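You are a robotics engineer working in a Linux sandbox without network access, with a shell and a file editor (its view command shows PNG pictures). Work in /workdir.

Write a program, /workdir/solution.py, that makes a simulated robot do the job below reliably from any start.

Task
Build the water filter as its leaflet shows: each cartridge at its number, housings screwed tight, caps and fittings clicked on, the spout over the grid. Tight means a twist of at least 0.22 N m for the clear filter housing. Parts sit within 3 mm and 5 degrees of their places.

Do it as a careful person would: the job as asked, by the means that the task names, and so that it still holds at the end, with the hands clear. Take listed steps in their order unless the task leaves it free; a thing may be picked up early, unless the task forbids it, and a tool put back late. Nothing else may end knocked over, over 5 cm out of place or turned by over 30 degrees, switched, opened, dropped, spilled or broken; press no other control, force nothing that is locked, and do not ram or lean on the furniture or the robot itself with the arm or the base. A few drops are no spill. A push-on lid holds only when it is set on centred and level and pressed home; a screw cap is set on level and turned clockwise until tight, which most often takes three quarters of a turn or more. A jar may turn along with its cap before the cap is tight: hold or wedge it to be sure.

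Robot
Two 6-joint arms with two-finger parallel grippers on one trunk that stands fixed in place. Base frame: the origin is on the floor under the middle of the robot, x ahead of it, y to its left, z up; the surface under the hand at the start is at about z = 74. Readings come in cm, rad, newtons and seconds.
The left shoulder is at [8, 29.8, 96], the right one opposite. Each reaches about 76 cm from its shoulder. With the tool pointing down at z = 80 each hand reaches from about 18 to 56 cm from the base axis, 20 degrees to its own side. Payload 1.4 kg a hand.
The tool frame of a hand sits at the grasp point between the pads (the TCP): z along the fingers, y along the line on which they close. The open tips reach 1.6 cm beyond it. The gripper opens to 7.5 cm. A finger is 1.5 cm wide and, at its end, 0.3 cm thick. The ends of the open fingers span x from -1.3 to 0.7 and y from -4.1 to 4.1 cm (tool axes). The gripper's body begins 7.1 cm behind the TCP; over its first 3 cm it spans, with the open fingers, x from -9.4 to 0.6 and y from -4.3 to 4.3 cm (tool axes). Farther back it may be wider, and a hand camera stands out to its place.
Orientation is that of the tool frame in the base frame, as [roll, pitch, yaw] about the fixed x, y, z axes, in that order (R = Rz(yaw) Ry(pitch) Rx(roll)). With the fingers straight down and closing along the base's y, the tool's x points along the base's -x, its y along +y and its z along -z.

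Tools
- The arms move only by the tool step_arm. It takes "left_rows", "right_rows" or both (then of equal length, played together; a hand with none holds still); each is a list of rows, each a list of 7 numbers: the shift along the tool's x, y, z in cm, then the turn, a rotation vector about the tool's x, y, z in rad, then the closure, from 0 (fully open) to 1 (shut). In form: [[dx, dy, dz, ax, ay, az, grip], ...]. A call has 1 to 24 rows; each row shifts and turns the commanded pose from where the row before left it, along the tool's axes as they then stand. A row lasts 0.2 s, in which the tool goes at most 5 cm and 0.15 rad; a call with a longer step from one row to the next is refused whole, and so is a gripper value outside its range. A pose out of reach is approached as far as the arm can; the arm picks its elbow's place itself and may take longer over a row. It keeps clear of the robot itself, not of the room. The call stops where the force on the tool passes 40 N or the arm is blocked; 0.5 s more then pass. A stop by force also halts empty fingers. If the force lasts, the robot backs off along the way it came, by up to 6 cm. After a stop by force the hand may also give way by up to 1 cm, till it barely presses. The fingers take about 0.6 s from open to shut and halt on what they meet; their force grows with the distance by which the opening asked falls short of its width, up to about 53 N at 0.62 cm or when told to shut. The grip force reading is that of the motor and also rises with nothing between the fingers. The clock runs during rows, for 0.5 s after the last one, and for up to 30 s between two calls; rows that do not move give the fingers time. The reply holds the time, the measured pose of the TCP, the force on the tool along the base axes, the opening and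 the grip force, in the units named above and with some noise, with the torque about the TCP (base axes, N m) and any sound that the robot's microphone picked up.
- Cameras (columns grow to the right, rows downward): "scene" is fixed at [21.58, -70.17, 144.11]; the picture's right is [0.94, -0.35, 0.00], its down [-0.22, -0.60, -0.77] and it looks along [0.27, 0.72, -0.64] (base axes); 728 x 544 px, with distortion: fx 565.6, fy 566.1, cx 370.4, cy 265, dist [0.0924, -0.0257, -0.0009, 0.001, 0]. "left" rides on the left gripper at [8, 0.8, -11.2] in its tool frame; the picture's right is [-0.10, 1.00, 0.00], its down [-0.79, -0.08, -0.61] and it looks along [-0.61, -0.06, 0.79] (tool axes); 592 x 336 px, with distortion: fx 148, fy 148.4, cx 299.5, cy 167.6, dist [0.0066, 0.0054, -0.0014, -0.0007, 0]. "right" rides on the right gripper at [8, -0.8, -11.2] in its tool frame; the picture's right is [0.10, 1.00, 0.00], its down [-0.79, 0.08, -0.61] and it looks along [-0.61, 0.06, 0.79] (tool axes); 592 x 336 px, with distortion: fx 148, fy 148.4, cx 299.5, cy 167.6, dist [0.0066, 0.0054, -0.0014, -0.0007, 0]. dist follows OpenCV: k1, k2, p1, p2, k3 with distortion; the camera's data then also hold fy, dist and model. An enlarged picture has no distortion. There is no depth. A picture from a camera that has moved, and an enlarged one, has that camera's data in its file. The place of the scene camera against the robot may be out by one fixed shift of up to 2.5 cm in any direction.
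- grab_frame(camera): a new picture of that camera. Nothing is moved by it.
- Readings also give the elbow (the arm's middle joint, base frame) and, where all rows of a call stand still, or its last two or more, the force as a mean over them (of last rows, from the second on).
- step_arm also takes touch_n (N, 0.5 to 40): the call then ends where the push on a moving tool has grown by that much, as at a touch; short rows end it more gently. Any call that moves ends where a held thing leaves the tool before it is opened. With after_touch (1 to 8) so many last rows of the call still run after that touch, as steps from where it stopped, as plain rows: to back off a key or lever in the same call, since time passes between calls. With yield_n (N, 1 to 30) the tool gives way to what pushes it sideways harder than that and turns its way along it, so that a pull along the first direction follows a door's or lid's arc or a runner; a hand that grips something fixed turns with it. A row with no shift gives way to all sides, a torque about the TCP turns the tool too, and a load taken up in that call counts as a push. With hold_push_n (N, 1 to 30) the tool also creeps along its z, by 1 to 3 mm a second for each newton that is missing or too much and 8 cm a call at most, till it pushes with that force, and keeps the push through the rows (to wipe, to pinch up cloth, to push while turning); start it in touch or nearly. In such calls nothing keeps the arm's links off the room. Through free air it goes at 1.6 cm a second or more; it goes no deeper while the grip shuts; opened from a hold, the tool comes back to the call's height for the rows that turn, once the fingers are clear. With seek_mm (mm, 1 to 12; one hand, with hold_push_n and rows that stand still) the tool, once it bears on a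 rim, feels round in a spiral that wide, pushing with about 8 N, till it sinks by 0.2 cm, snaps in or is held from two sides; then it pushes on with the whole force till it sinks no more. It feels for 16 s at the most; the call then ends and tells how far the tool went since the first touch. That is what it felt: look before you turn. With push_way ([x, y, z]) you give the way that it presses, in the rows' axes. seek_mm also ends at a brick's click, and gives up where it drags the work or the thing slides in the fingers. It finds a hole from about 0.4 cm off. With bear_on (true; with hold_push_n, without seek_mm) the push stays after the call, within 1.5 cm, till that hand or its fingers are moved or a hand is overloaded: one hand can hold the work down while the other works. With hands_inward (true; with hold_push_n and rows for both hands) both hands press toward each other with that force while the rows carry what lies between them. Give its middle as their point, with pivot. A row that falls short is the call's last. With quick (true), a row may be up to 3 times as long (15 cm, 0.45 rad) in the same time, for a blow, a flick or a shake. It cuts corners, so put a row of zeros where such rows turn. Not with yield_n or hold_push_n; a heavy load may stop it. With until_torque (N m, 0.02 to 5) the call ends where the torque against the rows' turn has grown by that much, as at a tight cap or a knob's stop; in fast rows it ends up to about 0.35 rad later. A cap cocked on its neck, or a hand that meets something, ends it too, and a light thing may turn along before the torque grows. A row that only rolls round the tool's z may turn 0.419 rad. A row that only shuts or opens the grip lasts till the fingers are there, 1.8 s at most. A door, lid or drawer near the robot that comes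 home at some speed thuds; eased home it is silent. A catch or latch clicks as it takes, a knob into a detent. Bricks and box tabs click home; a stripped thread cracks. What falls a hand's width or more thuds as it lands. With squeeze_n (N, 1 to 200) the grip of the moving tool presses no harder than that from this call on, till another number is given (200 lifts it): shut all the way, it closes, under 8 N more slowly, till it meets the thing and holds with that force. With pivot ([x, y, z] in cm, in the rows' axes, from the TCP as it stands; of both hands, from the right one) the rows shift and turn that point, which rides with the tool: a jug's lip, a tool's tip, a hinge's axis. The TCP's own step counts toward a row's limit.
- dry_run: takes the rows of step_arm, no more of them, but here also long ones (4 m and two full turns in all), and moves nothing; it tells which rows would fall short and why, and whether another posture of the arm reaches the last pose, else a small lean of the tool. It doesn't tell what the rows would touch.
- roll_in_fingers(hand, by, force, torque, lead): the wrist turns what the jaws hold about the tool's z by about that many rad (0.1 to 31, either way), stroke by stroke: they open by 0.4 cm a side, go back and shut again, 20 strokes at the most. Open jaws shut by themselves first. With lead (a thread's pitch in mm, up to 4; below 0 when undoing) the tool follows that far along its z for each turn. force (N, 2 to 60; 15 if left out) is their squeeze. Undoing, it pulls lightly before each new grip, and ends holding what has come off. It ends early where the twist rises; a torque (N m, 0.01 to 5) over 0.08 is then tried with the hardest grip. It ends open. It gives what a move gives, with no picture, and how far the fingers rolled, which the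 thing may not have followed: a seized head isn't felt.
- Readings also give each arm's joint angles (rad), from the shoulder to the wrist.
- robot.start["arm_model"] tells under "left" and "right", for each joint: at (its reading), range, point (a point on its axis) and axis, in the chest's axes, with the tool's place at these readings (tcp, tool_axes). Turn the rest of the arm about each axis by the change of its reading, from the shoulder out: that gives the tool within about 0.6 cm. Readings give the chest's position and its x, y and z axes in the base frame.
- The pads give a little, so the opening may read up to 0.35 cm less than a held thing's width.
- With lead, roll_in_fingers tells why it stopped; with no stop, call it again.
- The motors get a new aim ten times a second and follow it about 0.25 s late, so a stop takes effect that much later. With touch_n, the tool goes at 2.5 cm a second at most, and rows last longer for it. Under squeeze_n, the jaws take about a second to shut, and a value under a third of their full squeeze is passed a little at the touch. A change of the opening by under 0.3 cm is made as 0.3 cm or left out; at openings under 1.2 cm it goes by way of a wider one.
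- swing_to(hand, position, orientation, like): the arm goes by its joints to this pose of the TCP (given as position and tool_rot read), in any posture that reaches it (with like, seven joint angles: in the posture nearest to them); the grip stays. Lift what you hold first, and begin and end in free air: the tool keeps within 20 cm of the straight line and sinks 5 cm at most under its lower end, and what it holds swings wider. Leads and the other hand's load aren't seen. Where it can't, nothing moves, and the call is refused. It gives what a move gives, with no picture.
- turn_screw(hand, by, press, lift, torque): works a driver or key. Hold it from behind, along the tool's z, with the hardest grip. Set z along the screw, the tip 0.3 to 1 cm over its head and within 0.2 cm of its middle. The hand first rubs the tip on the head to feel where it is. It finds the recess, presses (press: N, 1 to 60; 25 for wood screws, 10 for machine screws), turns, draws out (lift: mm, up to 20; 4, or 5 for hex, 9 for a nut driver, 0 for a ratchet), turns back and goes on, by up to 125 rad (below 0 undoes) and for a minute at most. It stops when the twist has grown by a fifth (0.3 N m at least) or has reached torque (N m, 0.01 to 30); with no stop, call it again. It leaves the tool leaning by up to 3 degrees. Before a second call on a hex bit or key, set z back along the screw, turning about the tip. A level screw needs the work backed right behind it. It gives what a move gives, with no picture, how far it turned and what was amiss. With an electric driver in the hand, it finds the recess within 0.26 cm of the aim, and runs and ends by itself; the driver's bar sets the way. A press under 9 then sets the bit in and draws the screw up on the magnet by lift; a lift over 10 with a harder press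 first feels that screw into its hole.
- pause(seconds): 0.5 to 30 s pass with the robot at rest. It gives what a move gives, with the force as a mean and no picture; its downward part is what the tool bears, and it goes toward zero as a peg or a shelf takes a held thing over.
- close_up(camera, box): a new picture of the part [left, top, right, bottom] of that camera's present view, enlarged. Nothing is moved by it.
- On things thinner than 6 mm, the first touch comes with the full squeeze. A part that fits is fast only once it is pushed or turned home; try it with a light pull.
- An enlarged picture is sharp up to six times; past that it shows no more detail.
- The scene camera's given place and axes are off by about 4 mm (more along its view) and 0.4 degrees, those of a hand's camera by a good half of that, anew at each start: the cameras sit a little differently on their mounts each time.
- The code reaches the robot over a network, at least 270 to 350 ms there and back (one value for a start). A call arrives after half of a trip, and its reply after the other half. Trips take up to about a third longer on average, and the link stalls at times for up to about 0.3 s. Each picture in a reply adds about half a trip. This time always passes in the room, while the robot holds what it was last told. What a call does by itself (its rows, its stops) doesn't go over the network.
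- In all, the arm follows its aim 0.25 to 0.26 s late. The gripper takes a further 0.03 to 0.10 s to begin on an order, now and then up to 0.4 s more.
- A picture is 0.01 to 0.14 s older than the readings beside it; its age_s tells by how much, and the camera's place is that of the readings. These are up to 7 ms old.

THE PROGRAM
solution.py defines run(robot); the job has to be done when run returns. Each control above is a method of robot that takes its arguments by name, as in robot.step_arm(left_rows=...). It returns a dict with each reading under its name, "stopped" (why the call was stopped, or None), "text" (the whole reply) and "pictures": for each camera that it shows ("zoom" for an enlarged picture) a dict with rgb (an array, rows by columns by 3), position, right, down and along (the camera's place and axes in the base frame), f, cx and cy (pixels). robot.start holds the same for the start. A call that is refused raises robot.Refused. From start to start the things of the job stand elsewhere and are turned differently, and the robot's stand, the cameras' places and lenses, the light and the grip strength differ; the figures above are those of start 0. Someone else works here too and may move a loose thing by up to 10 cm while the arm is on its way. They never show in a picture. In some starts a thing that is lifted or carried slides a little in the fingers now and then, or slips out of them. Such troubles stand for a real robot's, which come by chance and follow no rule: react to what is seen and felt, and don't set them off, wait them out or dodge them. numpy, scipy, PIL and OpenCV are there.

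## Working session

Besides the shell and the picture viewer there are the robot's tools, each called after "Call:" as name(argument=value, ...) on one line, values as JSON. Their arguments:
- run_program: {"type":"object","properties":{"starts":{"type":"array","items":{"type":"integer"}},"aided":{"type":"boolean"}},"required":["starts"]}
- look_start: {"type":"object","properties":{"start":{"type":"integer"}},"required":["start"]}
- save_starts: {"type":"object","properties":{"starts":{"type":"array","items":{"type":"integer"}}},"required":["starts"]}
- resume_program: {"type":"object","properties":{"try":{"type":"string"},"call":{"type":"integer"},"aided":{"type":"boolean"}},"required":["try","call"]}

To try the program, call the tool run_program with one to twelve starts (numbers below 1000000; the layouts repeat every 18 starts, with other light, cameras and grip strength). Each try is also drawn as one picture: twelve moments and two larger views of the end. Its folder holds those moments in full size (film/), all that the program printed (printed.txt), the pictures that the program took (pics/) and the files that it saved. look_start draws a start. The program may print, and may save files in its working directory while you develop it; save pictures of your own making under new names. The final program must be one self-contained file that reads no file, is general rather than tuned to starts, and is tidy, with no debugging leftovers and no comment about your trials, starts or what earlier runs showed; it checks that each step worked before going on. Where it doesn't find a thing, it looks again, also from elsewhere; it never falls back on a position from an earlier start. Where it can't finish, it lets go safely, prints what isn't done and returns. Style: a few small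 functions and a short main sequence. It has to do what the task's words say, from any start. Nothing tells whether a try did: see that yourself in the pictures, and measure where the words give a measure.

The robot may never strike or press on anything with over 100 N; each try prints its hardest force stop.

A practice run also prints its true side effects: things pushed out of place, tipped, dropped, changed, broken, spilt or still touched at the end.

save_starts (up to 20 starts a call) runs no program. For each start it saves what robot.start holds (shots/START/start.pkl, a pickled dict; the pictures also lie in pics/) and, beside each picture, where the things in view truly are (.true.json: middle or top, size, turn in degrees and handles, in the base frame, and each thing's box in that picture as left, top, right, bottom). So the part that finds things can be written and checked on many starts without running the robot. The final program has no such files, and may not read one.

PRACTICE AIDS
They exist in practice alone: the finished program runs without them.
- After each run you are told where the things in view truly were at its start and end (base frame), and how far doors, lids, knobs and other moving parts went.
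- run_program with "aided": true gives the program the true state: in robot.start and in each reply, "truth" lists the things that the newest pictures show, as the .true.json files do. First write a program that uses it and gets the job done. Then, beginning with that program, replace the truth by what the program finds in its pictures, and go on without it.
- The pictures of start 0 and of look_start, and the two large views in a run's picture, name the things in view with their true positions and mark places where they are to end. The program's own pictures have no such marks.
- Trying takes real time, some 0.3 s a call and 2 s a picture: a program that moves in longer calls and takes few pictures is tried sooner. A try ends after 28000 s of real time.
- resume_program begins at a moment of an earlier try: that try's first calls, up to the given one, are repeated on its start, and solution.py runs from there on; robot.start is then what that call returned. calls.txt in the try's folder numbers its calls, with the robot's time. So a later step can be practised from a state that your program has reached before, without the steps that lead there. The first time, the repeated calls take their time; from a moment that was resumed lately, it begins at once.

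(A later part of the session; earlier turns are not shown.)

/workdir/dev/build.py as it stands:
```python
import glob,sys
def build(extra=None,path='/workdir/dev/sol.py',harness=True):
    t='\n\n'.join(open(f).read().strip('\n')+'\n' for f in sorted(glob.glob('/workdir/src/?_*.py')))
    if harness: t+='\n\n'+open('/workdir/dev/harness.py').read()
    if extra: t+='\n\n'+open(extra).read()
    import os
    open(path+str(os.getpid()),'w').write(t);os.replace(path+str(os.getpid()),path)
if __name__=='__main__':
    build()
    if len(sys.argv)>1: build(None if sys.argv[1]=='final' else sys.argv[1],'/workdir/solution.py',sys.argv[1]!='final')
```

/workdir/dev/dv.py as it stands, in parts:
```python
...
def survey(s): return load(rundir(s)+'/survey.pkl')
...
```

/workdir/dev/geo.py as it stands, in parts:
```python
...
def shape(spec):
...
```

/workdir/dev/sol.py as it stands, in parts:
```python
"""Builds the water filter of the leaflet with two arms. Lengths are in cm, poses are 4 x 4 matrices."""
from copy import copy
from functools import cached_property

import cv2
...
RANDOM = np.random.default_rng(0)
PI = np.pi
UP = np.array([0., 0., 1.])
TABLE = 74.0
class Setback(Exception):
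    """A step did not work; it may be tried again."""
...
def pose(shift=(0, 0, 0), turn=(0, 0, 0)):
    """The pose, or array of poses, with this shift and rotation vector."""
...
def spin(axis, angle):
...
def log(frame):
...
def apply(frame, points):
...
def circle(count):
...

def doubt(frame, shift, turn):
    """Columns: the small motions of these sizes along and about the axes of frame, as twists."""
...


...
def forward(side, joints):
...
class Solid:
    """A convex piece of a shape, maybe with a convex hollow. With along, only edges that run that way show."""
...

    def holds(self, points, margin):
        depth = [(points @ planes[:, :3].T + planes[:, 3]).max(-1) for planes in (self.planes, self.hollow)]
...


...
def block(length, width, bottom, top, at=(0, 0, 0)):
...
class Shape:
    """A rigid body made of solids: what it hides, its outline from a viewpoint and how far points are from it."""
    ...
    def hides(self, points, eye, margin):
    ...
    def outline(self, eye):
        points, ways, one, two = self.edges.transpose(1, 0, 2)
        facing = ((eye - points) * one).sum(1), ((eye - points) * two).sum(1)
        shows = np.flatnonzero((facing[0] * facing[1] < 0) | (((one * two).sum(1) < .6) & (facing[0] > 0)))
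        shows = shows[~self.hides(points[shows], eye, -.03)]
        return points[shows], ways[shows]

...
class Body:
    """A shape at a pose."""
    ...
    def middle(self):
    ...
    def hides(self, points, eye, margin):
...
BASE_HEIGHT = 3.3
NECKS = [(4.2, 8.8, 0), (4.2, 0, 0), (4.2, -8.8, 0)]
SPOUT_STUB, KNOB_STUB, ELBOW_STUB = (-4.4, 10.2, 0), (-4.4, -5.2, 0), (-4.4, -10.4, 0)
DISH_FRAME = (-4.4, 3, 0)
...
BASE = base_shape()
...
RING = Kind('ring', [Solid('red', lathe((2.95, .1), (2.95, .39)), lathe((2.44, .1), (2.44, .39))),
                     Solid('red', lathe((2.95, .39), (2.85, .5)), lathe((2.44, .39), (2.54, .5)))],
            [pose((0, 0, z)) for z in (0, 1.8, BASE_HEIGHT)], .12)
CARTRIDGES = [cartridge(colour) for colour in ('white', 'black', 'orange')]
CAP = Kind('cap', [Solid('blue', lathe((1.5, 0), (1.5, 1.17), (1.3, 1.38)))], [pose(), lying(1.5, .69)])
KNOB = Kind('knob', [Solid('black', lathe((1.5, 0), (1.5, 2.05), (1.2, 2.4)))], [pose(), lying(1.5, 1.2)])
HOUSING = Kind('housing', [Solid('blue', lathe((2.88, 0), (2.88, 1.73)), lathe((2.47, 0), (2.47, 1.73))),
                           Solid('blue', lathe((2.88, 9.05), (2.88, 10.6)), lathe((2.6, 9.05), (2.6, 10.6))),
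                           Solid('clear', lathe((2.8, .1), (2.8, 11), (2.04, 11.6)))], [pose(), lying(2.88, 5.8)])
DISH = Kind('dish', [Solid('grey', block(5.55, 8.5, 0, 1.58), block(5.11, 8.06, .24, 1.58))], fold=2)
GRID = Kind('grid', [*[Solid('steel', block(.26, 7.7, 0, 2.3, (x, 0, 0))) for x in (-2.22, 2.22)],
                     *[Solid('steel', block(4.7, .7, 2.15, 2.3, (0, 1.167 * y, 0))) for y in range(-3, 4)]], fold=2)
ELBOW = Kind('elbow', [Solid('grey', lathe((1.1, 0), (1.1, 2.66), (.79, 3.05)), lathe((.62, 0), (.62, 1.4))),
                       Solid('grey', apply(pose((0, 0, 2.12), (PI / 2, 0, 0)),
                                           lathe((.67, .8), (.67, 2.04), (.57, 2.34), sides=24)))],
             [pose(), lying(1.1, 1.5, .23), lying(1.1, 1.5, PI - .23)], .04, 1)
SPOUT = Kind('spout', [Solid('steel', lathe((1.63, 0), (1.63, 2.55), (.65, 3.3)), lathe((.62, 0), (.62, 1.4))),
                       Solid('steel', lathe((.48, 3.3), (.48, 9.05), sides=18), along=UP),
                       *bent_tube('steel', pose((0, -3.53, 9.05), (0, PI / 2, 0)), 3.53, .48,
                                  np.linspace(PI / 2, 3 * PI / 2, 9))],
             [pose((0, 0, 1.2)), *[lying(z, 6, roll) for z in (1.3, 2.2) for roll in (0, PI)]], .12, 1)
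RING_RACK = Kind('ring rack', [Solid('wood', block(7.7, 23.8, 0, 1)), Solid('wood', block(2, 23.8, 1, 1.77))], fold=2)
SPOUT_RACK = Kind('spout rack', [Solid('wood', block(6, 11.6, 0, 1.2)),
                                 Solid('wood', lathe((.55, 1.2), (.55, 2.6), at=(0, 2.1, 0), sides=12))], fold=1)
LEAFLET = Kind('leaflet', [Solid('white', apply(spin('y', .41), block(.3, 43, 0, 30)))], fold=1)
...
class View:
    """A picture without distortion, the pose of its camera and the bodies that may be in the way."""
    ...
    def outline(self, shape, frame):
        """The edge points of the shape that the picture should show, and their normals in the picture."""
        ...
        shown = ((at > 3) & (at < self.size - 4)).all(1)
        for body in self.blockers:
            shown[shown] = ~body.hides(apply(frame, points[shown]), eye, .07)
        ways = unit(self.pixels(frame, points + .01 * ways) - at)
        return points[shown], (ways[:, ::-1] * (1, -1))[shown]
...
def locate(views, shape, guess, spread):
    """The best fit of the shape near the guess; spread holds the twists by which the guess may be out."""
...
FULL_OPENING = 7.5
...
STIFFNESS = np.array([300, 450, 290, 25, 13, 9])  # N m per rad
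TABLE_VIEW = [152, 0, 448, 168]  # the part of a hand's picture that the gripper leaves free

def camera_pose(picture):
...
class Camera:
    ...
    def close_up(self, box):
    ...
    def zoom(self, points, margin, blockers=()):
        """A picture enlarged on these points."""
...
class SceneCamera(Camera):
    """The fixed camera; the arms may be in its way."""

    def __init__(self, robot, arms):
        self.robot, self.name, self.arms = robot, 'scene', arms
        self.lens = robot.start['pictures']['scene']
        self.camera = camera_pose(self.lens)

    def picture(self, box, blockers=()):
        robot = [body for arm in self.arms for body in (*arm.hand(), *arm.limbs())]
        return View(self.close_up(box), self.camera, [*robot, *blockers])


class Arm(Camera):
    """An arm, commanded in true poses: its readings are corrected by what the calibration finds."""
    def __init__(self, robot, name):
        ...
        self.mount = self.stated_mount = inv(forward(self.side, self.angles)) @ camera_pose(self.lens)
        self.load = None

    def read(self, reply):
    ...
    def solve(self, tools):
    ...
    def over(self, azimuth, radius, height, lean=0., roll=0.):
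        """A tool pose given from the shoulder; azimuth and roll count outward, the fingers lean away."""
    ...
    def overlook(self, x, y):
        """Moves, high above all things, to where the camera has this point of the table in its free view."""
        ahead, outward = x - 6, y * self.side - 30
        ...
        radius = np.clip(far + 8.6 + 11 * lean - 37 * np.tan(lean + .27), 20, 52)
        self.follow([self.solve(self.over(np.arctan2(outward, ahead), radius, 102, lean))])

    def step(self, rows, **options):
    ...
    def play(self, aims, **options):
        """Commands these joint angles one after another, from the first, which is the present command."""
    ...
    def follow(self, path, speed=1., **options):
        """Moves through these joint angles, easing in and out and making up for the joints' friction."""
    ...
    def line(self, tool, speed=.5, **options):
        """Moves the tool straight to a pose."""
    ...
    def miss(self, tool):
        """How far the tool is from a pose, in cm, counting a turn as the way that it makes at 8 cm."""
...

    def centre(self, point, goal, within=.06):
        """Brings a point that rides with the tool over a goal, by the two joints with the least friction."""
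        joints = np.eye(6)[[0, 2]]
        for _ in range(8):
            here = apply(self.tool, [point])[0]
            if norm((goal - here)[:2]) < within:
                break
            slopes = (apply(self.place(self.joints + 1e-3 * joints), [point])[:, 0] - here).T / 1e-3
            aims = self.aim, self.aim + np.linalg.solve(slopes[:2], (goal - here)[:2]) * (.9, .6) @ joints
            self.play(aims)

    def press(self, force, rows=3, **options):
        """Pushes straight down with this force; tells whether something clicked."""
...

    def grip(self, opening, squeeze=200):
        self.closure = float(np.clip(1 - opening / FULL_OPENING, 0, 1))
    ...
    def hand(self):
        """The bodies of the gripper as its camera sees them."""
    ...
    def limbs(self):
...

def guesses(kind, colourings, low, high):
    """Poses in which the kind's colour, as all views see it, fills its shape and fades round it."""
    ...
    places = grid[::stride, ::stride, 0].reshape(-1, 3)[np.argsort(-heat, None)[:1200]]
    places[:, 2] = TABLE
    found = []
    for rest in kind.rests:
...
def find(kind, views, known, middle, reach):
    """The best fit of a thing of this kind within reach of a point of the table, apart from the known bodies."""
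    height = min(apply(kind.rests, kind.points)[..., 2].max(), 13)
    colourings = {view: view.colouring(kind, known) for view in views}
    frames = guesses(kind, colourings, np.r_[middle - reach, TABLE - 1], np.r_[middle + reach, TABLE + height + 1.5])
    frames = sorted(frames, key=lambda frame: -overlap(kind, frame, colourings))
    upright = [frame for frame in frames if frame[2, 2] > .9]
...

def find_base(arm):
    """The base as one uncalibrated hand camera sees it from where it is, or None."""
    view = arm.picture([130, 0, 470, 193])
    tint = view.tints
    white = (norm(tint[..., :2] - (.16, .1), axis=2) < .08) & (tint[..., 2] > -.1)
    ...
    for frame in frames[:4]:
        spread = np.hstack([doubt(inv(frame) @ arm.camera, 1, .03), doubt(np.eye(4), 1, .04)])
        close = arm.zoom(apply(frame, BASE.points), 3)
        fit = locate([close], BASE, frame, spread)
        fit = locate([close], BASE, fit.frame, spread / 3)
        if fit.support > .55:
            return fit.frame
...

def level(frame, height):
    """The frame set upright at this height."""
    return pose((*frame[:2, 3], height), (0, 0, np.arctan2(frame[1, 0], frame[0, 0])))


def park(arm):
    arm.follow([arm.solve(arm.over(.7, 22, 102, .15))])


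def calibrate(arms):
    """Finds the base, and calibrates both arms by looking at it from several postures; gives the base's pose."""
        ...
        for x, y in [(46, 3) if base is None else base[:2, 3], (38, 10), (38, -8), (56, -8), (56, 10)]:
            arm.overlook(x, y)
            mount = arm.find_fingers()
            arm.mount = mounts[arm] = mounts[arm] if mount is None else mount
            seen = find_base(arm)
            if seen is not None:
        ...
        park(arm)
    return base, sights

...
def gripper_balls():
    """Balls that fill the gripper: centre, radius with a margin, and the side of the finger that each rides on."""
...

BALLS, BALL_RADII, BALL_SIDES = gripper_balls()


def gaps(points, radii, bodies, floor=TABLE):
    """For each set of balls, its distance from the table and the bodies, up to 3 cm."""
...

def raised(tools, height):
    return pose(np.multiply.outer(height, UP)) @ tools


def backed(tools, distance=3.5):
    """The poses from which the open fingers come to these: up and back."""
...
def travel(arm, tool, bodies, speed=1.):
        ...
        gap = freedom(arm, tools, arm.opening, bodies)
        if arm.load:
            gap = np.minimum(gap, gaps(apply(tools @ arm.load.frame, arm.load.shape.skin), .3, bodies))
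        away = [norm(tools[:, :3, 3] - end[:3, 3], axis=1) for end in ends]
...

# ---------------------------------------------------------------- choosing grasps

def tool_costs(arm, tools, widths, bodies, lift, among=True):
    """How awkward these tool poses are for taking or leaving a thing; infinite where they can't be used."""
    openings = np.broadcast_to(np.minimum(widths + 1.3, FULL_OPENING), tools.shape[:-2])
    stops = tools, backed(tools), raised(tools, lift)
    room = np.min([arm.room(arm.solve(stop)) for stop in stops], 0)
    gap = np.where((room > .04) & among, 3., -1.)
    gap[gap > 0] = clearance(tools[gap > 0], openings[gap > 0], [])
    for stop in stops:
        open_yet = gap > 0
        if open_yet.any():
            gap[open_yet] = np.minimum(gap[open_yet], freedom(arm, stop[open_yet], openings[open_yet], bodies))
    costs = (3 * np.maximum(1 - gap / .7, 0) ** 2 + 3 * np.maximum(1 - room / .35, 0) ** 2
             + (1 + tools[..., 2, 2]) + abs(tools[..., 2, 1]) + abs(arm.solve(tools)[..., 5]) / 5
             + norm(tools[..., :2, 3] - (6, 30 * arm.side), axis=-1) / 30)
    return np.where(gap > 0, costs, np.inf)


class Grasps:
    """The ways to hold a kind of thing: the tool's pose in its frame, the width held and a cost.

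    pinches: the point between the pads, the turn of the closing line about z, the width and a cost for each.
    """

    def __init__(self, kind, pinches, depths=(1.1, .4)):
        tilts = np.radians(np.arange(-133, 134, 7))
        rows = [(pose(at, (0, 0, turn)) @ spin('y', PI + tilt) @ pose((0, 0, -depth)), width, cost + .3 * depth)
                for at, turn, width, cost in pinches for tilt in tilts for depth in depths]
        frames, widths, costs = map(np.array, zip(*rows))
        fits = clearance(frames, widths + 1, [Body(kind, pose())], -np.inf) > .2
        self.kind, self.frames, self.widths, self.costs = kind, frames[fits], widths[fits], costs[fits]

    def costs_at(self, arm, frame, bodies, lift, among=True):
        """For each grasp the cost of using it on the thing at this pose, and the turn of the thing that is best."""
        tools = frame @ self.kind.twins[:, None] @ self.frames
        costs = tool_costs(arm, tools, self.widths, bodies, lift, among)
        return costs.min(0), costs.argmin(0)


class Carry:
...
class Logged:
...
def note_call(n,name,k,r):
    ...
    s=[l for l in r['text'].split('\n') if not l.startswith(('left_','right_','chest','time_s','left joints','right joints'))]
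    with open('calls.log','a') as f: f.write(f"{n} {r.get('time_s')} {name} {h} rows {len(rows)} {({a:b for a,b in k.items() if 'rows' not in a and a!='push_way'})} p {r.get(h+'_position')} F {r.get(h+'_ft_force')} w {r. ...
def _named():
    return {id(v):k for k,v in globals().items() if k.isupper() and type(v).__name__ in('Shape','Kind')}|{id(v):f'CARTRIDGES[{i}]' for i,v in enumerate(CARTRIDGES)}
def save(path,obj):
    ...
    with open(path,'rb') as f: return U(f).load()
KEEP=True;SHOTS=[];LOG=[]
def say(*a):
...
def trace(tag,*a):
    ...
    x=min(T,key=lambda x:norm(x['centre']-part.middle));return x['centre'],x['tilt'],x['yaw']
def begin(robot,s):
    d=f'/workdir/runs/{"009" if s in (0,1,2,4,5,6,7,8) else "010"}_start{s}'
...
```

```bash
cd /workdir
grep -E 'gripped|inspect|hover #' runs/018_start17/trace.txt | cut -c1-110 | head -18; grep -E 'part #' runs/018_start17/trace.txt | awk '{printf "%s:%s ", $3, ($4=="sup"?$5:$6)}'; cat dev/p1.py; cat dev/f5.sh
```

```text
  inspect #2 ring sup 0.35 n 284 ov 0.56 d [-1.9  0.9 -3. ] mm tilt 10.3
  hover #4 ring sup 0.89 n 358 d [ 1.  -1.7  1.8] mm tilt 7.9
  gripped 0.55 0.5 [ 0.08 -0.08  0.06  0.    0.01  0.  ]
  inspect #25 ring sup 0.53 n 448 ov 0.63 d [0.6 3.  1.3] mm tilt 7.9
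  hover #27 ring sup 0.92 n 369 d [ 0.5 -1.   0.3] mm tilt 5.1
  gripped 0.5 0.5 [ 0.02 -0.04  0.17 -0.    0.   -0.  ]
  inspect #52 ring sup 0.74 n 654 ov 0.71 d [ 3.8 -0.1 -0.1] mm tilt 5.7
  hover #54 ring sup 0.93 n 378 d [-2.9  2.1 -0.2] mm tilt 0.9
  gripped 0.53 0.5 [-0.11  0.09 -0.05 -0.01 -0.   -0.  ]
  inspect #79 white cartridge sup 0.70 n 248 ov 0.66 d [ 0.2  0.1 -0.3] mm tilt 0.4
  hover #81 white cartridge sup 0.82 n 143 d [-0.  -1.1  0.2] mm tilt 0.4
  gripped 3.67 3.8 [-0.16 -0.01  0.03 -0.   -0.   -0.  ]
  inspect #110 black cartridge sup 0.62 n 205 ov 0.64 d [0.4 0.9 8. ] mm tilt 0.3
  hover #112 black cartridge sup 0.81 n 140 d [-1.5  0.7  0.4] mm tilt 0.5
  gripped 3.67 3.8 [-0.26 -0.13 -0.04  0.   -0.01  0.  ]
  inspect #141 orange cartridge sup 0.58 n 208 ov 0.65 d [-0.2 -0.7  0.5] mm tilt 1.1
  hover #143 orange cartridge sup 0.77 n 133 d [-0.1  3.8  1.7] mm tilt 0.9
  gripped 3.61 3.8 [-0.03 -0.09 -0.17  0.    0.    0.  ]
ring:0.85 ring:0.87 ring:0.87 ring:0.85 ring:0.64 ring:0.80 ring:0.87 ring:0.87 ring:0.87 ring:0.87 ring:0.66 ring:0.78 ring:0.85 ring:0.85 ring:0.83 ring:0.86 ring:0.76 white:0.81 white:0.79 white:0.79 white:0.76 white:0.77 white:0.73 white:0.80 black:0.79 black:0.78 black:0.80 black:0.80 black:0.78 black:0.78 black:0.79 orange:0.82 orange:0.84 orange:0.84 orange:0.85 orange:0.85 orange:0.77 orange:0.79 cap:0.14 cap:0.17 cap:0.16 cap:0.17 cap:0.14 cap:0.00 cap:0.33 exec(open('/workdir/dev/dv.py').read())
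GR={k:Grasps(k,p) for k,p in PINCHES.items()}
for s in map(int,sys.argv[1:]):
    S=survey(s);arms=S['arms'];b=S['base'];known=load(f'/workdir/dev/found{s}.pkl')+[Body(SURROUNDINGS,b)];done=[];line=[];t=time.process_time()
    for kind,at,lift in STEPS:
        cands=[x for x in known if x.shape is kind and x not in done];best=None
        part=min(cands,key=lambda x:norm(x.middle[:2]-(6,0)))
        txt=''
        for hop in range(3):
            bodies=[x for x in known if x is not part]
            try: c=plan(arms,GR[kind],part.frame,b@pose(at),lift,bodies,lambda:stations(kind,b,bodies))
            except Setback: txt+='NONE';break
            lean=lambda F:round(np.degrees(np.arccos(-(F@c.grasp)[2,2])))
            txt+=f'{c.arm.name[0]}{c.total:.0f}({lean(c.start)},{lean(c.end)})';part.frame=c.end
            if c.last: break
        part.frame=b@pose(at);done.append(part);line.append(kind.name[:3]+':'+txt)
    print(s,f'{time.process_time()-t:.0f}s',' '.join(line),flush=True)
(python /tmp/f1.py 3 9 10 11 12 0 1 2 4 > /tmp/a1.txt &  python /tmp/f1.py 13 14 15 16 17 5 6 7 8 > /tmp/a2.txt; wait); cat /tmp/a1.txt /tmp/a2.txt | python -c "
import sys,re,numpy as np,collections
D=collections.defaultdict(list)
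for l in sys.stdin:
    w=l.split();bad=[]
    for i,(n,v) in enumerate(zip(w[2::2],w[3::2])):
        e,s,o=v.strip('!').split('/');D[n+('R' if i in(2,3) else '')].append((float(e or 'nan'),int(s),int(o)))
        if '!' in v: bad.append(n+' '+v)
    if bad: print(w[0],w[1],bad)
print('; '.join(f'{k} {np.median(v,0)} {np.min(v,0)[1:]}' for k,v in D.items()))
"
```

```bash
cd /workdir; cp -r src /workdir/dev/src_ctx4; python - <<'E'
def sub(p,a,b):
    p='/workdir/src/'+p;t=open(p).read();assert a in t,(p,a);open(p,'w').write(t.replace(a,b))
sub('a_geometry.py',"from functools import cached_property\n","from functools import cache, cached_property\n")
sub('a_geometry.py',"def doubt(",'''def raised(frames, height):
    return pose(np.multiply.outer(height, UP)) @ frames


def level(frame, height):
    """The frame set upright at this height."""
    return pose((*frame[:2, 3], height), (0, 0, np.arctan2(frame[1, 0], frame[0, 0])))


def doubt(''')
sub('g_calibration.py','''def level(frame, height):
    """The frame set upright at this height."""
    return pose((*frame[:2, 3], height), (0, 0, np.arctan2(frame[1, 0], frame[0, 0])))


''','')
sub('h_planning.py','''def raised(tools, height):
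    return pose(np.multiply.outer(height, UP)) @ tools


''','')
sub('b_shapes.py','''    def holds(self''','''    def moved(self, frame):
        solid = copy(self)
        solid.points, solid.edges = apply(frame, self.points), self.edges @ frame[:3, :3].T
        solid.edges[:, 0] += frame[:3, 3]
        solid.planes, solid.hollow = self.planes @ inv(frame), self.hollow @ inv(frame)
        return solid

    def holds(self''')
sub('b_shapes.py','''        points, ways, one, two = self.edges.transpose(1, 0, 2)''','''        """Points and directions of the edges that show from a viewpoint where nothing hides them."""
        points, ways, one, two = self.edges.transpose(1, 0, 2)''')
sub('b_shapes.py','''        shows = np.flatnonzero((facing[0] * facing[1] < 0) | (((one * two).sum(1) < .6) & (facing[0] > 0)))
        shows = shows[~self.hides(points[shows], eye, -.03)]
''','''        shows = (facing[0] * facing[1] < 0) | (((one * two).sum(1) < .6) & (facing[0] > 0))
''')
sub('d_vision.py','''        for body in self.blockers:
            shown[shown] = ~body.hides(apply(frame, points[shown]), eye, .07)
''','''        for body, margin in [(Body(shape, frame), -.03), *((body, .07) for body in self.blockers)]:
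            shown[shown] = ~body.hides(apply(frame, points[shown]), eye, margin)
''')
sub('c_parts.py',"for z in (0, 1.8, BASE_HEIGHT)]","for z in (0, 1.8)]")
sub('f_finding.py',"def guesses(kind, colourings, low, high):","def guesses(kind, colourings, base, low, high):")
sub('f_finding.py',"    places[:, 2] = TABLE\n","    places[:, 2] = TABLE + BASE_HEIGHT * (abs(apply(inv(base), places)[:, :2]) < (8.6, 13)).all(1)\n")
sub('f_finding.py','''apart from the known bodies."""
    height = min(apply(kind.rests, kind.points)[..., 2].max(), 13)''','''apart from the known bodies.

    The first of those is the base.
    """
    height = min(apply(kind.rests, kind.points)[..., 2].max() + BASE_HEIGHT, 13)''')
sub('f_finding.py',"frames = guesses(kind, colourings, np.r_[middle - reach, TABLE - 1], np.r_[middle + reach, TABLE + height + 1.5])","frames = guesses(kind, colourings, known[0].frame, np.r_[middle - reach, TABLE - 1],\n                     np.r_[middle + reach, TABLE + height + 1.5])")
# cameras and arm
sub('e_arm.py','''    """The fixed camera; the arms may be in its way."""

    def __init__(self, robot, arms):
        self.robot, self.name, self.arms = robot, 'scene', arms
        self.lens = robot.start['pictures']['scene']
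        self.camera = camera_pose(self.lens)

    def picture(self, box, blockers=()):
        robot = [body for arm in self.arms for body in (*arm.hand(), *arm.limbs())]
        return View(self.close_up(box), self.camera, [*robot, *blockers])
''','''    """The fixed camera."""

    def __init__(self, robot):
        self.robot, self.name = robot, 'scene'
        self.lens = robot.start['pictures']['scene']
        self.camera = camera_pose(self.lens)

    def picture(self, box, blockers=()):
        return View(self.close_up(box), self.camera, blockers)
''')
sub('e_arm.py','''        """Moves, high above all things, to where the camera has this point of the table in its free view."""''','''        """A tool pose high above all things, in which the camera has this point of the table in its free view."""''')
sub('e_arm.py',"        self.follow([self.solve(self.over(np.arctan2(outward, ahead), radius, 102, lean))])\n",'''        return self.over(np.arctan2(outward, ahead), radius, 102, lean)

    @property
    def parked(self):
        """A tool pose out of the other arm's way, in sight of the base."""
        return self.over(.6, 22, 102, .15, -.4)
''')
t=open('/workdir/src/e_arm.py').read();a=t.index("    def press(self");b=t.index("    def grip(self")
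t=t[:a]+'''    def bearing(self, force):
        """The options that keep the tool pressed down with this force."""
        return dict(hold_push_n=force, push_way=(-forward(self.side, self.angles)[2, :3]).tolist())

    def seek(self):
        """Feels round for the hole on whose rim the load stands."""
        self.step(np.zeros((3, 6)), seek_mm=3, **self.bearing(8))
        self.aim, self.trail = self.angles, np.zeros(6)

    def push(self, force):
        """Pushes the load, which touches its seat, straight down and eases off; gives the force that was felt.

        Each joint is commanded beyond its angle by what its share of the force takes, so that no force goes sideways.
        """
        heights = (self.place(self.joints + 1e-3 * np.eye(7, 6, -1)) @ self.load.frame)[:, 2, 3]
        per_newton = 10 * (heights[0] - heights[1:]) / STIFFNESS
        start = self.aim
        aim, felt = start + self.solve(raised(self.tool, -.2)) - self.joints, 0
        for _ in range(4):
            aim = aim + .7 * (force + 1 - felt) * per_newton
            stopped = self.play(np.linspace(self.aim, aim, 6))
            felt = self.reply[f'{self.name}_ft_force'][2]
            say('   push', self.reply[f'{self.name}_ft_force'], (self.tool @ self.load.frame)[:3, 3], stopped)  # dev
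            if stopped or felt > force - 2:
                break
        if not stopped:
            self.play(np.linspace(self.aim, start, 6))
        return felt

    def twist(self, frame, angle):
        """Strains clockwise about the upright axis of a frame and eases off; gives the torque that was felt."""
        start = self.aim
        turned = self.solve(frame @ spin('z', -angle) @ inv(frame) @ self.tool)
        self.play(np.linspace(start, start + turned - self.joints, 4))
        self.step(np.zeros((2, 6)))
        force, torque = (self.reply[f'{self.name}_ft_{what}'] for what in ('force', 'torque'))
        felt = torque[2] + np.cross((self.tool - frame)[:3, 3] / 100, force)[2]
        self.play(np.linspace(self.aim, start, 3))
        return felt

'''+t[b:];open('/workdir/src/e_arm.py','w').write(t)
# calibration
sub('g_calibration.py','''def find_base(arm):
    """The base as one uncalibrated hand camera sees it from where it is, or None."""
    view = arm.picture([130, 0, 470, 193])
''','''def find_base(camera, box, shape=BASE):
    """The pose in which a roughly calibrated camera sees the base within this box of its picture, or None."""
    view = camera.picture(box)
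''')
sub('g_calibration.py','''arm.camera, 1, .03), doubt(np.eye(4), 1, .04)])
        close = arm.zoom(apply(frame, BASE.points), 3)
        fit = locate([close], BASE, frame, spread)
        fit = locate([close], BASE, fit.frame, spread / 3)
        if fit.support > .55:''','''camera.camera, 1, .01), doubt(np.eye(4), 1, .04)])
        close = camera.zoom(apply(frame, shape.points), 3)
        fit = locate([close], shape, frame, spread)
        fit = locate([close], shape, fit.frame, spread / 3)
        trace('find base', fit, [close], shape, frame)  # dev
        if fit.support > .5:''')
sub('g_calibration.py',"camera.camera, 1, .01)","camera.camera, 1, 15 / camera.lens['f'] ** 1.25)")
sub('g_calibration.py',"camera.camera, 1, 15 / camera.lens['f'] ** 1.25)","camera.camera, 1, 4.5 / camera.lens['f'])")
sub('g_calibration.py','''def park(arm):
    arm.follow([arm.solve(arm.over(.7, 22, 102, .15))])


''','')
sub('g_calibration.py',"        park(arm)\n","        arm.follow([arm.solve(arm.parked)])\n")
sub('g_calibration.py',"            arm.overlook(x, y)\n","            arm.follow([arm.solve(arm.overlook(x, y))])\n")
sub('g_calibration.py',"seen = find_base(arm)","seen = find_base(arm, [130, 0, 470, 193])")
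sub('g_calibration.py',"    return base, sights","    say('sights', [s is not None for s in sights].count(True), base[:2, 3], log(base)[5])  # dev\n    return base")
E
python - <<'E'
t=open('/workdir/src/h_planning.py').read();a=t.index("# ---------------------------------------------------------------- choosing grasps")
t=t[:a]+'''# ---------------------------------------------------------------- choosing grasps

def tool_costs(arm, tools, widths, bodies, lift, among=True):
    """How awkward these tool poses are for taking or leaving a thing; infinite where they can't be used."""
    openings = np.broadcast_to(np.minimum(widths + SLACK, FULL_OPENING), tools.shape[:-2])
    stops = tools, backed(tools), raised(tools, lift)
    room = np.min([arm.room(arm.solve(stop)) for stop in stops], 0)
    gap = np.where((room > .04) & among, 3., -1.)
    gap[gap > 0] = clearance(tools[gap > 0], openings[gap > 0], [])
    for stop in stops:
        open_yet = gap > 0
        if open_yet.any():
            gap[open_yet] = np.minimum(gap[open_yet], freedom(arm, stop[open_yet], openings[open_yet], bodies))
    costs = (3 * np.maximum(1 - gap / .7, 0) ** 2 + 3 * np.maximum(1 - room / .35, 0) ** 2
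             + (1 + tools[..., 2, 2]) + abs(tools[..., 2, 1]) + abs(arm.solve(tools)[..., 5]) / 5
             + norm(tools[..., :2, 3] - (6, 30 * arm.side), axis=-1) / 30)
    return np.where(gap > 0, costs, np.inf)


@cache
class Grasps:
    """The ways to hold a kind of thing: the tool's pose in its frame, the width held and a cost."""

    def __init__(self, kind):
        tilts = np.radians(np.arange(-133, 134, 7))
        rows = [(pose(at, (0, 0, turn)) @ spin('y', PI + tilt) @ pose((0, 0, -depth)), width, cost + .3 * depth)
                for at, turn, width, cost in PINCHES[kind] for tilt in tilts for depth in (1.1, .4)[:1 + (width > .6)]]
        frames, widths, costs = map(np.array, zip(*rows))
        fits = clearance(frames, widths + 1, [Body(kind, pose())], -np.inf) > .2
        self.kind, self.frames, self.widths, self.costs = kind, frames[fits], widths[fits], costs[fits]

    def rate(self, arms, frame, bodies, lift, among=(True, True)):
        """The costs of the grasps on the thing at this pose, by arm, turn of the thing and grasp."""
        tools = frame @ self.kind.twins[:, None] @ self.frames
        costs = np.array([tool_costs(arm, tools, self.widths, bodies, lift, only) for arm, only in zip(arms, among)])
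        usable = np.isfinite(costs).any(0)
        openings = np.broadcast_to(self.widths + SLACK, usable.shape)[usable]
        snags = [clearance(backed(tools[usable], way), openings, [Body(self.kind, frame)]) < .1 for way in (2, 4)]
        costs[:, usable] += np.where(np.any(snags, 0), np.inf, 0)
        return costs


class Hold:
    """How a thing is to be held: by which arm, with the tool at which pose in its frame, and across what width."""

    def __init__(self, arm, grasps, turn, index):
        self.arm, self.grasp, self.width = arm, grasps.kind.twins[turn] @ grasps.frames[index], grasps.widths[index]


def cheapest(costs):
    if not np.isfinite(costs.min()):
        raise Setback('there is no way to hold it')
    return np.unravel_index(costs.argmin(), costs.shape)


def plan_hold(arms, part, bodies):
    """The easiest hold on a part where it is."""
    grasps = Grasps(part.shape)
    arm, turn, index = cheapest(grasps.rate(arms, part.frame, bodies, 0) + grasps.costs)
    return Hold(arms[arm], grasps, turn, index)


def plan_stroke(arms, part, bodies):
    """A hold on an upright part, and the angle by which it can be turned clockwise."""
    grasps = Grasps(part.shape)
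    costs = grasps.rate(arms, part.frame, bodies, 0) + grasps.costs
    lengths = range(2, 11)
    length, arm, turn, index = cheapest(np.array(
        [np.max([np.roll(costs, back, 1) for back in range(length + 1)], 0) + 14 / length for length in lengths]))
    return Hold(arms[arm], grasps, turn, index), lengths[length] * 2 * PI / len(part.shape.twins)


def plan_carry(arms, part, goal, lift, bodies, stations, whim):
    """The first hold of the cheapest way to take a part to its goal, and the station to leave it at, if any.

    whim: how much the costs of the grasps are shuffled.
    """
    grasps = Grasps(part.shape)
    own = grasps.costs + whim * RANDOM.random(len(grasps.costs))
    taking = grasps.rate(arms, part.frame, bodies, 3) + own
    first, last = taking.min(1), grasps.rate(arms, goal, bodies, lift).min(1)
    ends, totals = [None], (first + last)[None]
    for among in (np.isfinite(first) | np.isfinite(last), (True, True)):
        if totals.min() < 9 + 2 * whim + 12 * (len(ends) > 1):
            break
        ends += stations()
        costs = np.array([grasps.rate(arms, frame, bodies, 3, among).min(1) for frame in ends[len(totals):]])
        rated = costs if len(totals) == 1 else np.vstack([rated, costs])
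        onward = np.full(len(rated), np.inf)
        for _ in range(3):
            holding = np.minimum(last, (rated + onward[:, None, None]).min(0)) + own
            onward = 2 + (rated + holding).min((1, 2))
        totals = first + np.vstack([last[None], rated + onward[:, None, None]])
    end, arm, index = cheapest(totals)
    say('  plan', arms[arm].name, totals.min(), first[arm, index], 'station' if end else '', 'lean', *(np.degrees(np.arccos(-(f @ grasps.frames[index])[2, 2])).round() for f in (part.frame, ends[end] if end else goal)))  # dev
    return Hold(arms[arm], grasps, taking[arm, :, index].argmin(), index), ends[end]
'''
t=t.replace("def backed(tools, distance=3.5):","def backed(tools, distance=4):").replace("BALLS, BALL_RADII, BALL_SIDES = gripper_balls()","BALLS, BALL_RADII, BALL_SIDES = gripper_balls()\nSLACK = 1.3  # by how much the fingers open wider than the thing between them")
open('/workdir/src/h_planning.py','w').write(t)
E
cat > src/i_job.py <<'E'
# ---------------------------------------------------------------- the job

def round_pinches(*levels, turns=(0,)):
    return [((0, 0, height), turn, width, cost) for height, width, cost in levels for turn in turns]


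PINCHES = {  # the point between the pads, the turn of the closing line about z, the width and a cost
    RING: [((0, 2.7, .3), turn, .5, 0) for turn in (0, PI)],
    **{kind: round_pinches((8.2, 3.8, 0), (6.5, 3.8, .3)) for kind in CARTRIDGES},
    CAP: round_pinches((.85, 3, 0)),
    HOUSING: round_pinches((9.8, 5.76, 0), (7.8, 5.6, .5), (5.8, 5.6, 1)),
    DISH: [((0, y, 1.1), PI / 2, 5.55, abs(y) / 4) for y in (-2, 0, 2)]
    + [((0, y, 1.1), 0, .22, 1.5) for y in (-4.14, 4.14)],
    GRID: [((0, y, 1.9), PI / 2, 4.7, abs(y) / 4) for y in (-2, 0, 2)],
    KNOB: round_pinches((1.4, 3, 0)),
    ELBOW: [((0, -.62, 2.12), turn + off, 3.44, .3) for turn in (0, PI) for off in (-.2, 0, .2)]
    + round_pinches((1.9, 2.2, 0), turns=(PI / 2, -PI / 2)) + round_pinches((.8, 2.2, .5), turns=circle(12)),
    SPOUT: round_pinches((1.6, 3.26, 0), (4.6, .96, 1), (7, .96, 1.5), turns=circle(24))}
SURROUNDINGS = Shape(Solid('black', block(70, 20, -BASE_HEIGHT, 6, (0, -54.5, 0))),
                     Solid('black', block(70, 20, -BASE_HEIGHT, 16, (0, 59, 0))))
STOCK = [LEAFLET, CARTRIDGES[2], RING_RACK, SPOUT_RACK, *[CAP] * 3, *[HOUSING] * 3, CARTRIDGES[1], CARTRIDGES[0],
         GRID, DISH, KNOB, SPOUT, ELBOW, *[RING] * 3]  # all loose things, those that are easily found first


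class Step:
    """A step of the leaflet: a part and its seat on the base.

    heights: where it is lined up on its way down; drop: how far over the seat it is let go; proud: how high it may
    stand before it is made fast; fastening: 'click', 'screw' or None.
    """

    def __init__(self, kind, at, heights, drop=0., proud=.2, fastening=None):
        self.kind, self.seat, self.heights, self.drop = kind, pose(at), heights, drop
        self.proud, self.fastening = proud, fastening


STEPS = [*[Step(RING, neck, [0], drop=2.25) for neck in NECKS],
         *[Step(kind, neck, [3.4], proud=.3) for kind, neck in zip(CARTRIDGES, NECKS)],
         *[Step(CAP, (x, y, 9.6), [1.15], proud=.4, fastening='click') for x, y, _ in NECKS],
         *[Step(HOUSING, (x, y, .57), [10.2, .7], .8, 1.1, 'screw') for x, y, _ in NECKS],
         Step(DISH, DISH_FRAME, [.8]), Step(GRID, (*DISH_FRAME[:2], .24), [1.75], proud=.3),
         *[Step(kind, stub, [1.8], proud=.7, fastening='click')
           for kind, stub in ((ELBOW, ELBOW_STUB), (KNOB, KNOB_STUB), (SPOUT, SPOUT_STUB))]]


def stations(kind, base, bodies):
    """Some free places where a thing may be set down to be taken anew."""
    spots = base @ pose([(x, y, -BASE_HEIGHT) for x in range(-21, 12, 4) for y in range(-36, 37, 4)])
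    spots = spots[gaps(spots[:, None, :3, 3] + 4 * UP, 0, bodies) > 2.9]
    rests = kind.rests[kind is SPOUT:]
    frames = (spots[:, None, None] @ spin('z', circle(12))[:, None] @ rests).reshape(-1, 4, 4)
    frames = RANDOM.permutation(frames)[:1000]
    frames = list(frames[gaps(apply(frames, kind.skin), 0, bodies, -np.inf) > 2][:80])
    upright = {ELBOW: (-6.8, -7.8, 0), SPOUT: SPOUT_STUB}
    if kind in upright:
        frames += list(base @ pose(upright[kind]) @ spin('z', circle(12) + RANDOM.random()))
    return frames
E
cat > src/j_bench.py <<'E'
# ---------------------------------------------------------------- knowing where things are

class Part(Body):
    """A loose thing; sure tells whether it has been seen from close by where it is now."""
    sure = False


class Bench:
    """The arms and cameras, the base with all that is built onto it, and the loose things."""

    def __init__(self, robot):
        self.arms, self.scene = [Arm(robot, 'left'), Arm(robot, 'right')], SceneCamera(robot)
        self.arm, self.base, self.loose, self.stock = self.arms[0], None, [], list(STOCK)

    def set_up(self):
        """Calibrates the arms and the scene camera on the base, and finds all loose things."""
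        self.base = Body(BASE, calibrate(self.arms))
        seen = find_base(self.scene, SCENE_VIEW)
        if seen is not None:
            self.scene.camera = self.base.frame @ inv(seen) @ self.scene.camera
        self.take_stock()

    def bodies(self, without=None):
        return [self.base, *(part for part in self.loose if part is not without)]

    def obstacles(self, without=None):
        return [*self.bodies(without), Body(SURROUNDINGS, self.base.frame)]

    def use(self, arm):
        """Makes this the working arm; the other one gets out of its way."""
        if arm is not self.arm:
            self.move(self.arm.parked)
        self.arm = arm

    def move(self, tool, speed=1.):
        travel(self.arm, tool, self.obstacles(self.arm.part), speed)

    def take_stock(self, ghosts=()):
        """Finds all loose things in pictures of the whole table; ghosts are things that were not really there."""
        views = []
        for arm in sorted(self.arms, key=lambda arm: arm is not self.arm):
            self.use(arm)
            for x, y in ((6, -6), (-14, -6), (-14, 12), (8, 14), (10, 30), (-2, 40), (-16, 32)):
                self.move(arm.overlook(*self.base.frame[:2, 3] + (x, y * arm.side) + RANDOM.uniform(-2, 2, 2)))
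                views.append(arm.picture(TABLE_VIEW))
        self.loose = []
        for kind in self.stock:
            known = [*self.bodies(), *(ghost for ghost in ghosts if ghost.shape is kind)]
            fit = find(kind, views, known, self.base.frame[:2, 3] + (1, 3), np.array((27, 47)))
            self.loose.append(Part(kind, fit.frame))
            say('  stock', kind.name, self.loose[-1].middle.round(), 'up', fit.frame[2, 2], fit.support, fit.overlap)  # dev

    def track_base(self):
        """Notices when the base has been moved."""
        seen = find_base(self.scene, SCENE_VIEW, self.base.shape)
        if seen is not None and abs(seen[2, 3] - self.base.frame[2, 3]) < 2:
            self.base.frame = level(seen, TABLE + BASE_HEIGHT)

    def attach(self, part, seat):
        """Makes a finished part a piece of the base's shape."""
        local = seat if len(part.shape.twins) > 2 else level(inv(self.base.frame) @ part.frame, seat[2, 3])
        self.base.shape = Shape(*self.base.shape.solids, *(solid.moved(local) for solid in part.shape.solids))
        self.loose.remove(part)
        self.stock.remove(part.shape)


def inspect(bench, part):
    """Finds a part near where it was last seen, from two close views; tells whether it is there."""
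    bench.use(min(bench.arms, key=lambda arm: abs(part.middle[1] - 30 * arm.side) - 8 * (arm is bench.arm)))
    views = []
    for tool in viewpoints(bench.arm, part.middle, bench.obstacles(part), 2):
        bench.move(tool)
        views.append(bench.arm.zoom(apply(part.frame, part.shape.skin), 2.5))
    fit = find(part.shape, views, bench.bodies(part), part.middle[:2], part.shape.radius + 2.5)
    trace('inspect', fit, views, part.shape, part.frame)  # dev
    part.sure = fit.support > .3 and fit.overlap > .25
    part.frame = fit.frame if part.sure else part.frame
    return part.sure


def refine(views, part, about, shift, turn):
    """Corrects a part's pose, which may be off by about this shift, and this turn about a frame."""
    spread = doubt(inv(part.frame) @ about, shift, turn)
    fits = [locate(views, part.shape, part.frame, spread)]
    if fits[0].support < .65:
        fits.append(locate(views, part.shape, part.frame, 3 * spread))
    fit = max(fits, key=lambda fit: fit.support * fit.found)
    trace('part', fit, views, part.shape, part.frame)  # dev
    part.sure = fit.support > .35
    if not part.sure:
        raise Setback('it is not seen where it should be')
    part.frame = fit.frame


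def glance(bench, part):
    """Corrects the pose of a part that is in or near the hand, by that hand's camera."""
    arm = bench.arm
    arm.update_part()
    view = arm.zoom(apply(part.frame, part.shape.skin), 1.5, bench.bodies(part))
    if arm.part:
        refine([view], part, arm.tool, .15, .06)
    else:
        refine([view], part, pose(part.middle), .35, (part.shape.wobble, part.shape.wobble, .04))
    arm.update_load()


def sight(bench, camera, part):
    """A view of a part near the base, and the pose in which it shows the base; None where it shows no base."""
    base, foot = bench.base, part.frame[:3, 3]
    blockers = bench.bodies(part)[1:]
    if camera is not bench.arm:
        blockers += [body for arm in bench.arms if arm is not camera for body in (*arm.hand(), *arm.limbs())]
    around = block(9, 9, -np.clip(foot[2] - base.frame[2, 3], 0, 5), 0, foot)
    view = camera.zoom(np.vstack([apply(part.frame, part.shape.skin), around]), 0, blockers)
    for shift in (.35, 1.2):
        spread = doubt(inv(base.frame) @ pose(foot), shift, (.002, .002, shift / 20))
        fit = locate([view.among([part])], base.shape, base.frame, spread)
        trace(f'base by {camera.name}', fit, [view], base.shape, base.frame)  # dev
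        if fit.support > .45 and fit.found > 30:
            return view.among([Body(base.shape, fit.frame)]), fit.frame
    return None, None


def observe(bench, part):
    """Corrects the poses of the base and of a part near it, by the hand's camera and a second one."""
    arm, base = bench.arm, bench.base
    arm.update_part()
    view, seen = sight(bench, arm, part)
    if view is None:
        raise Setback('the base is not seen where it should be')
    if not arm.part:
        part.frame = level(seen, seen[2, 3]) @ inv(base.frame) @ part.frame
    base.frame, views = level(seen, seen[2, 3]), [view]
    for camera in (bench.scene, *(other for other in bench.arms if other is not arm)):
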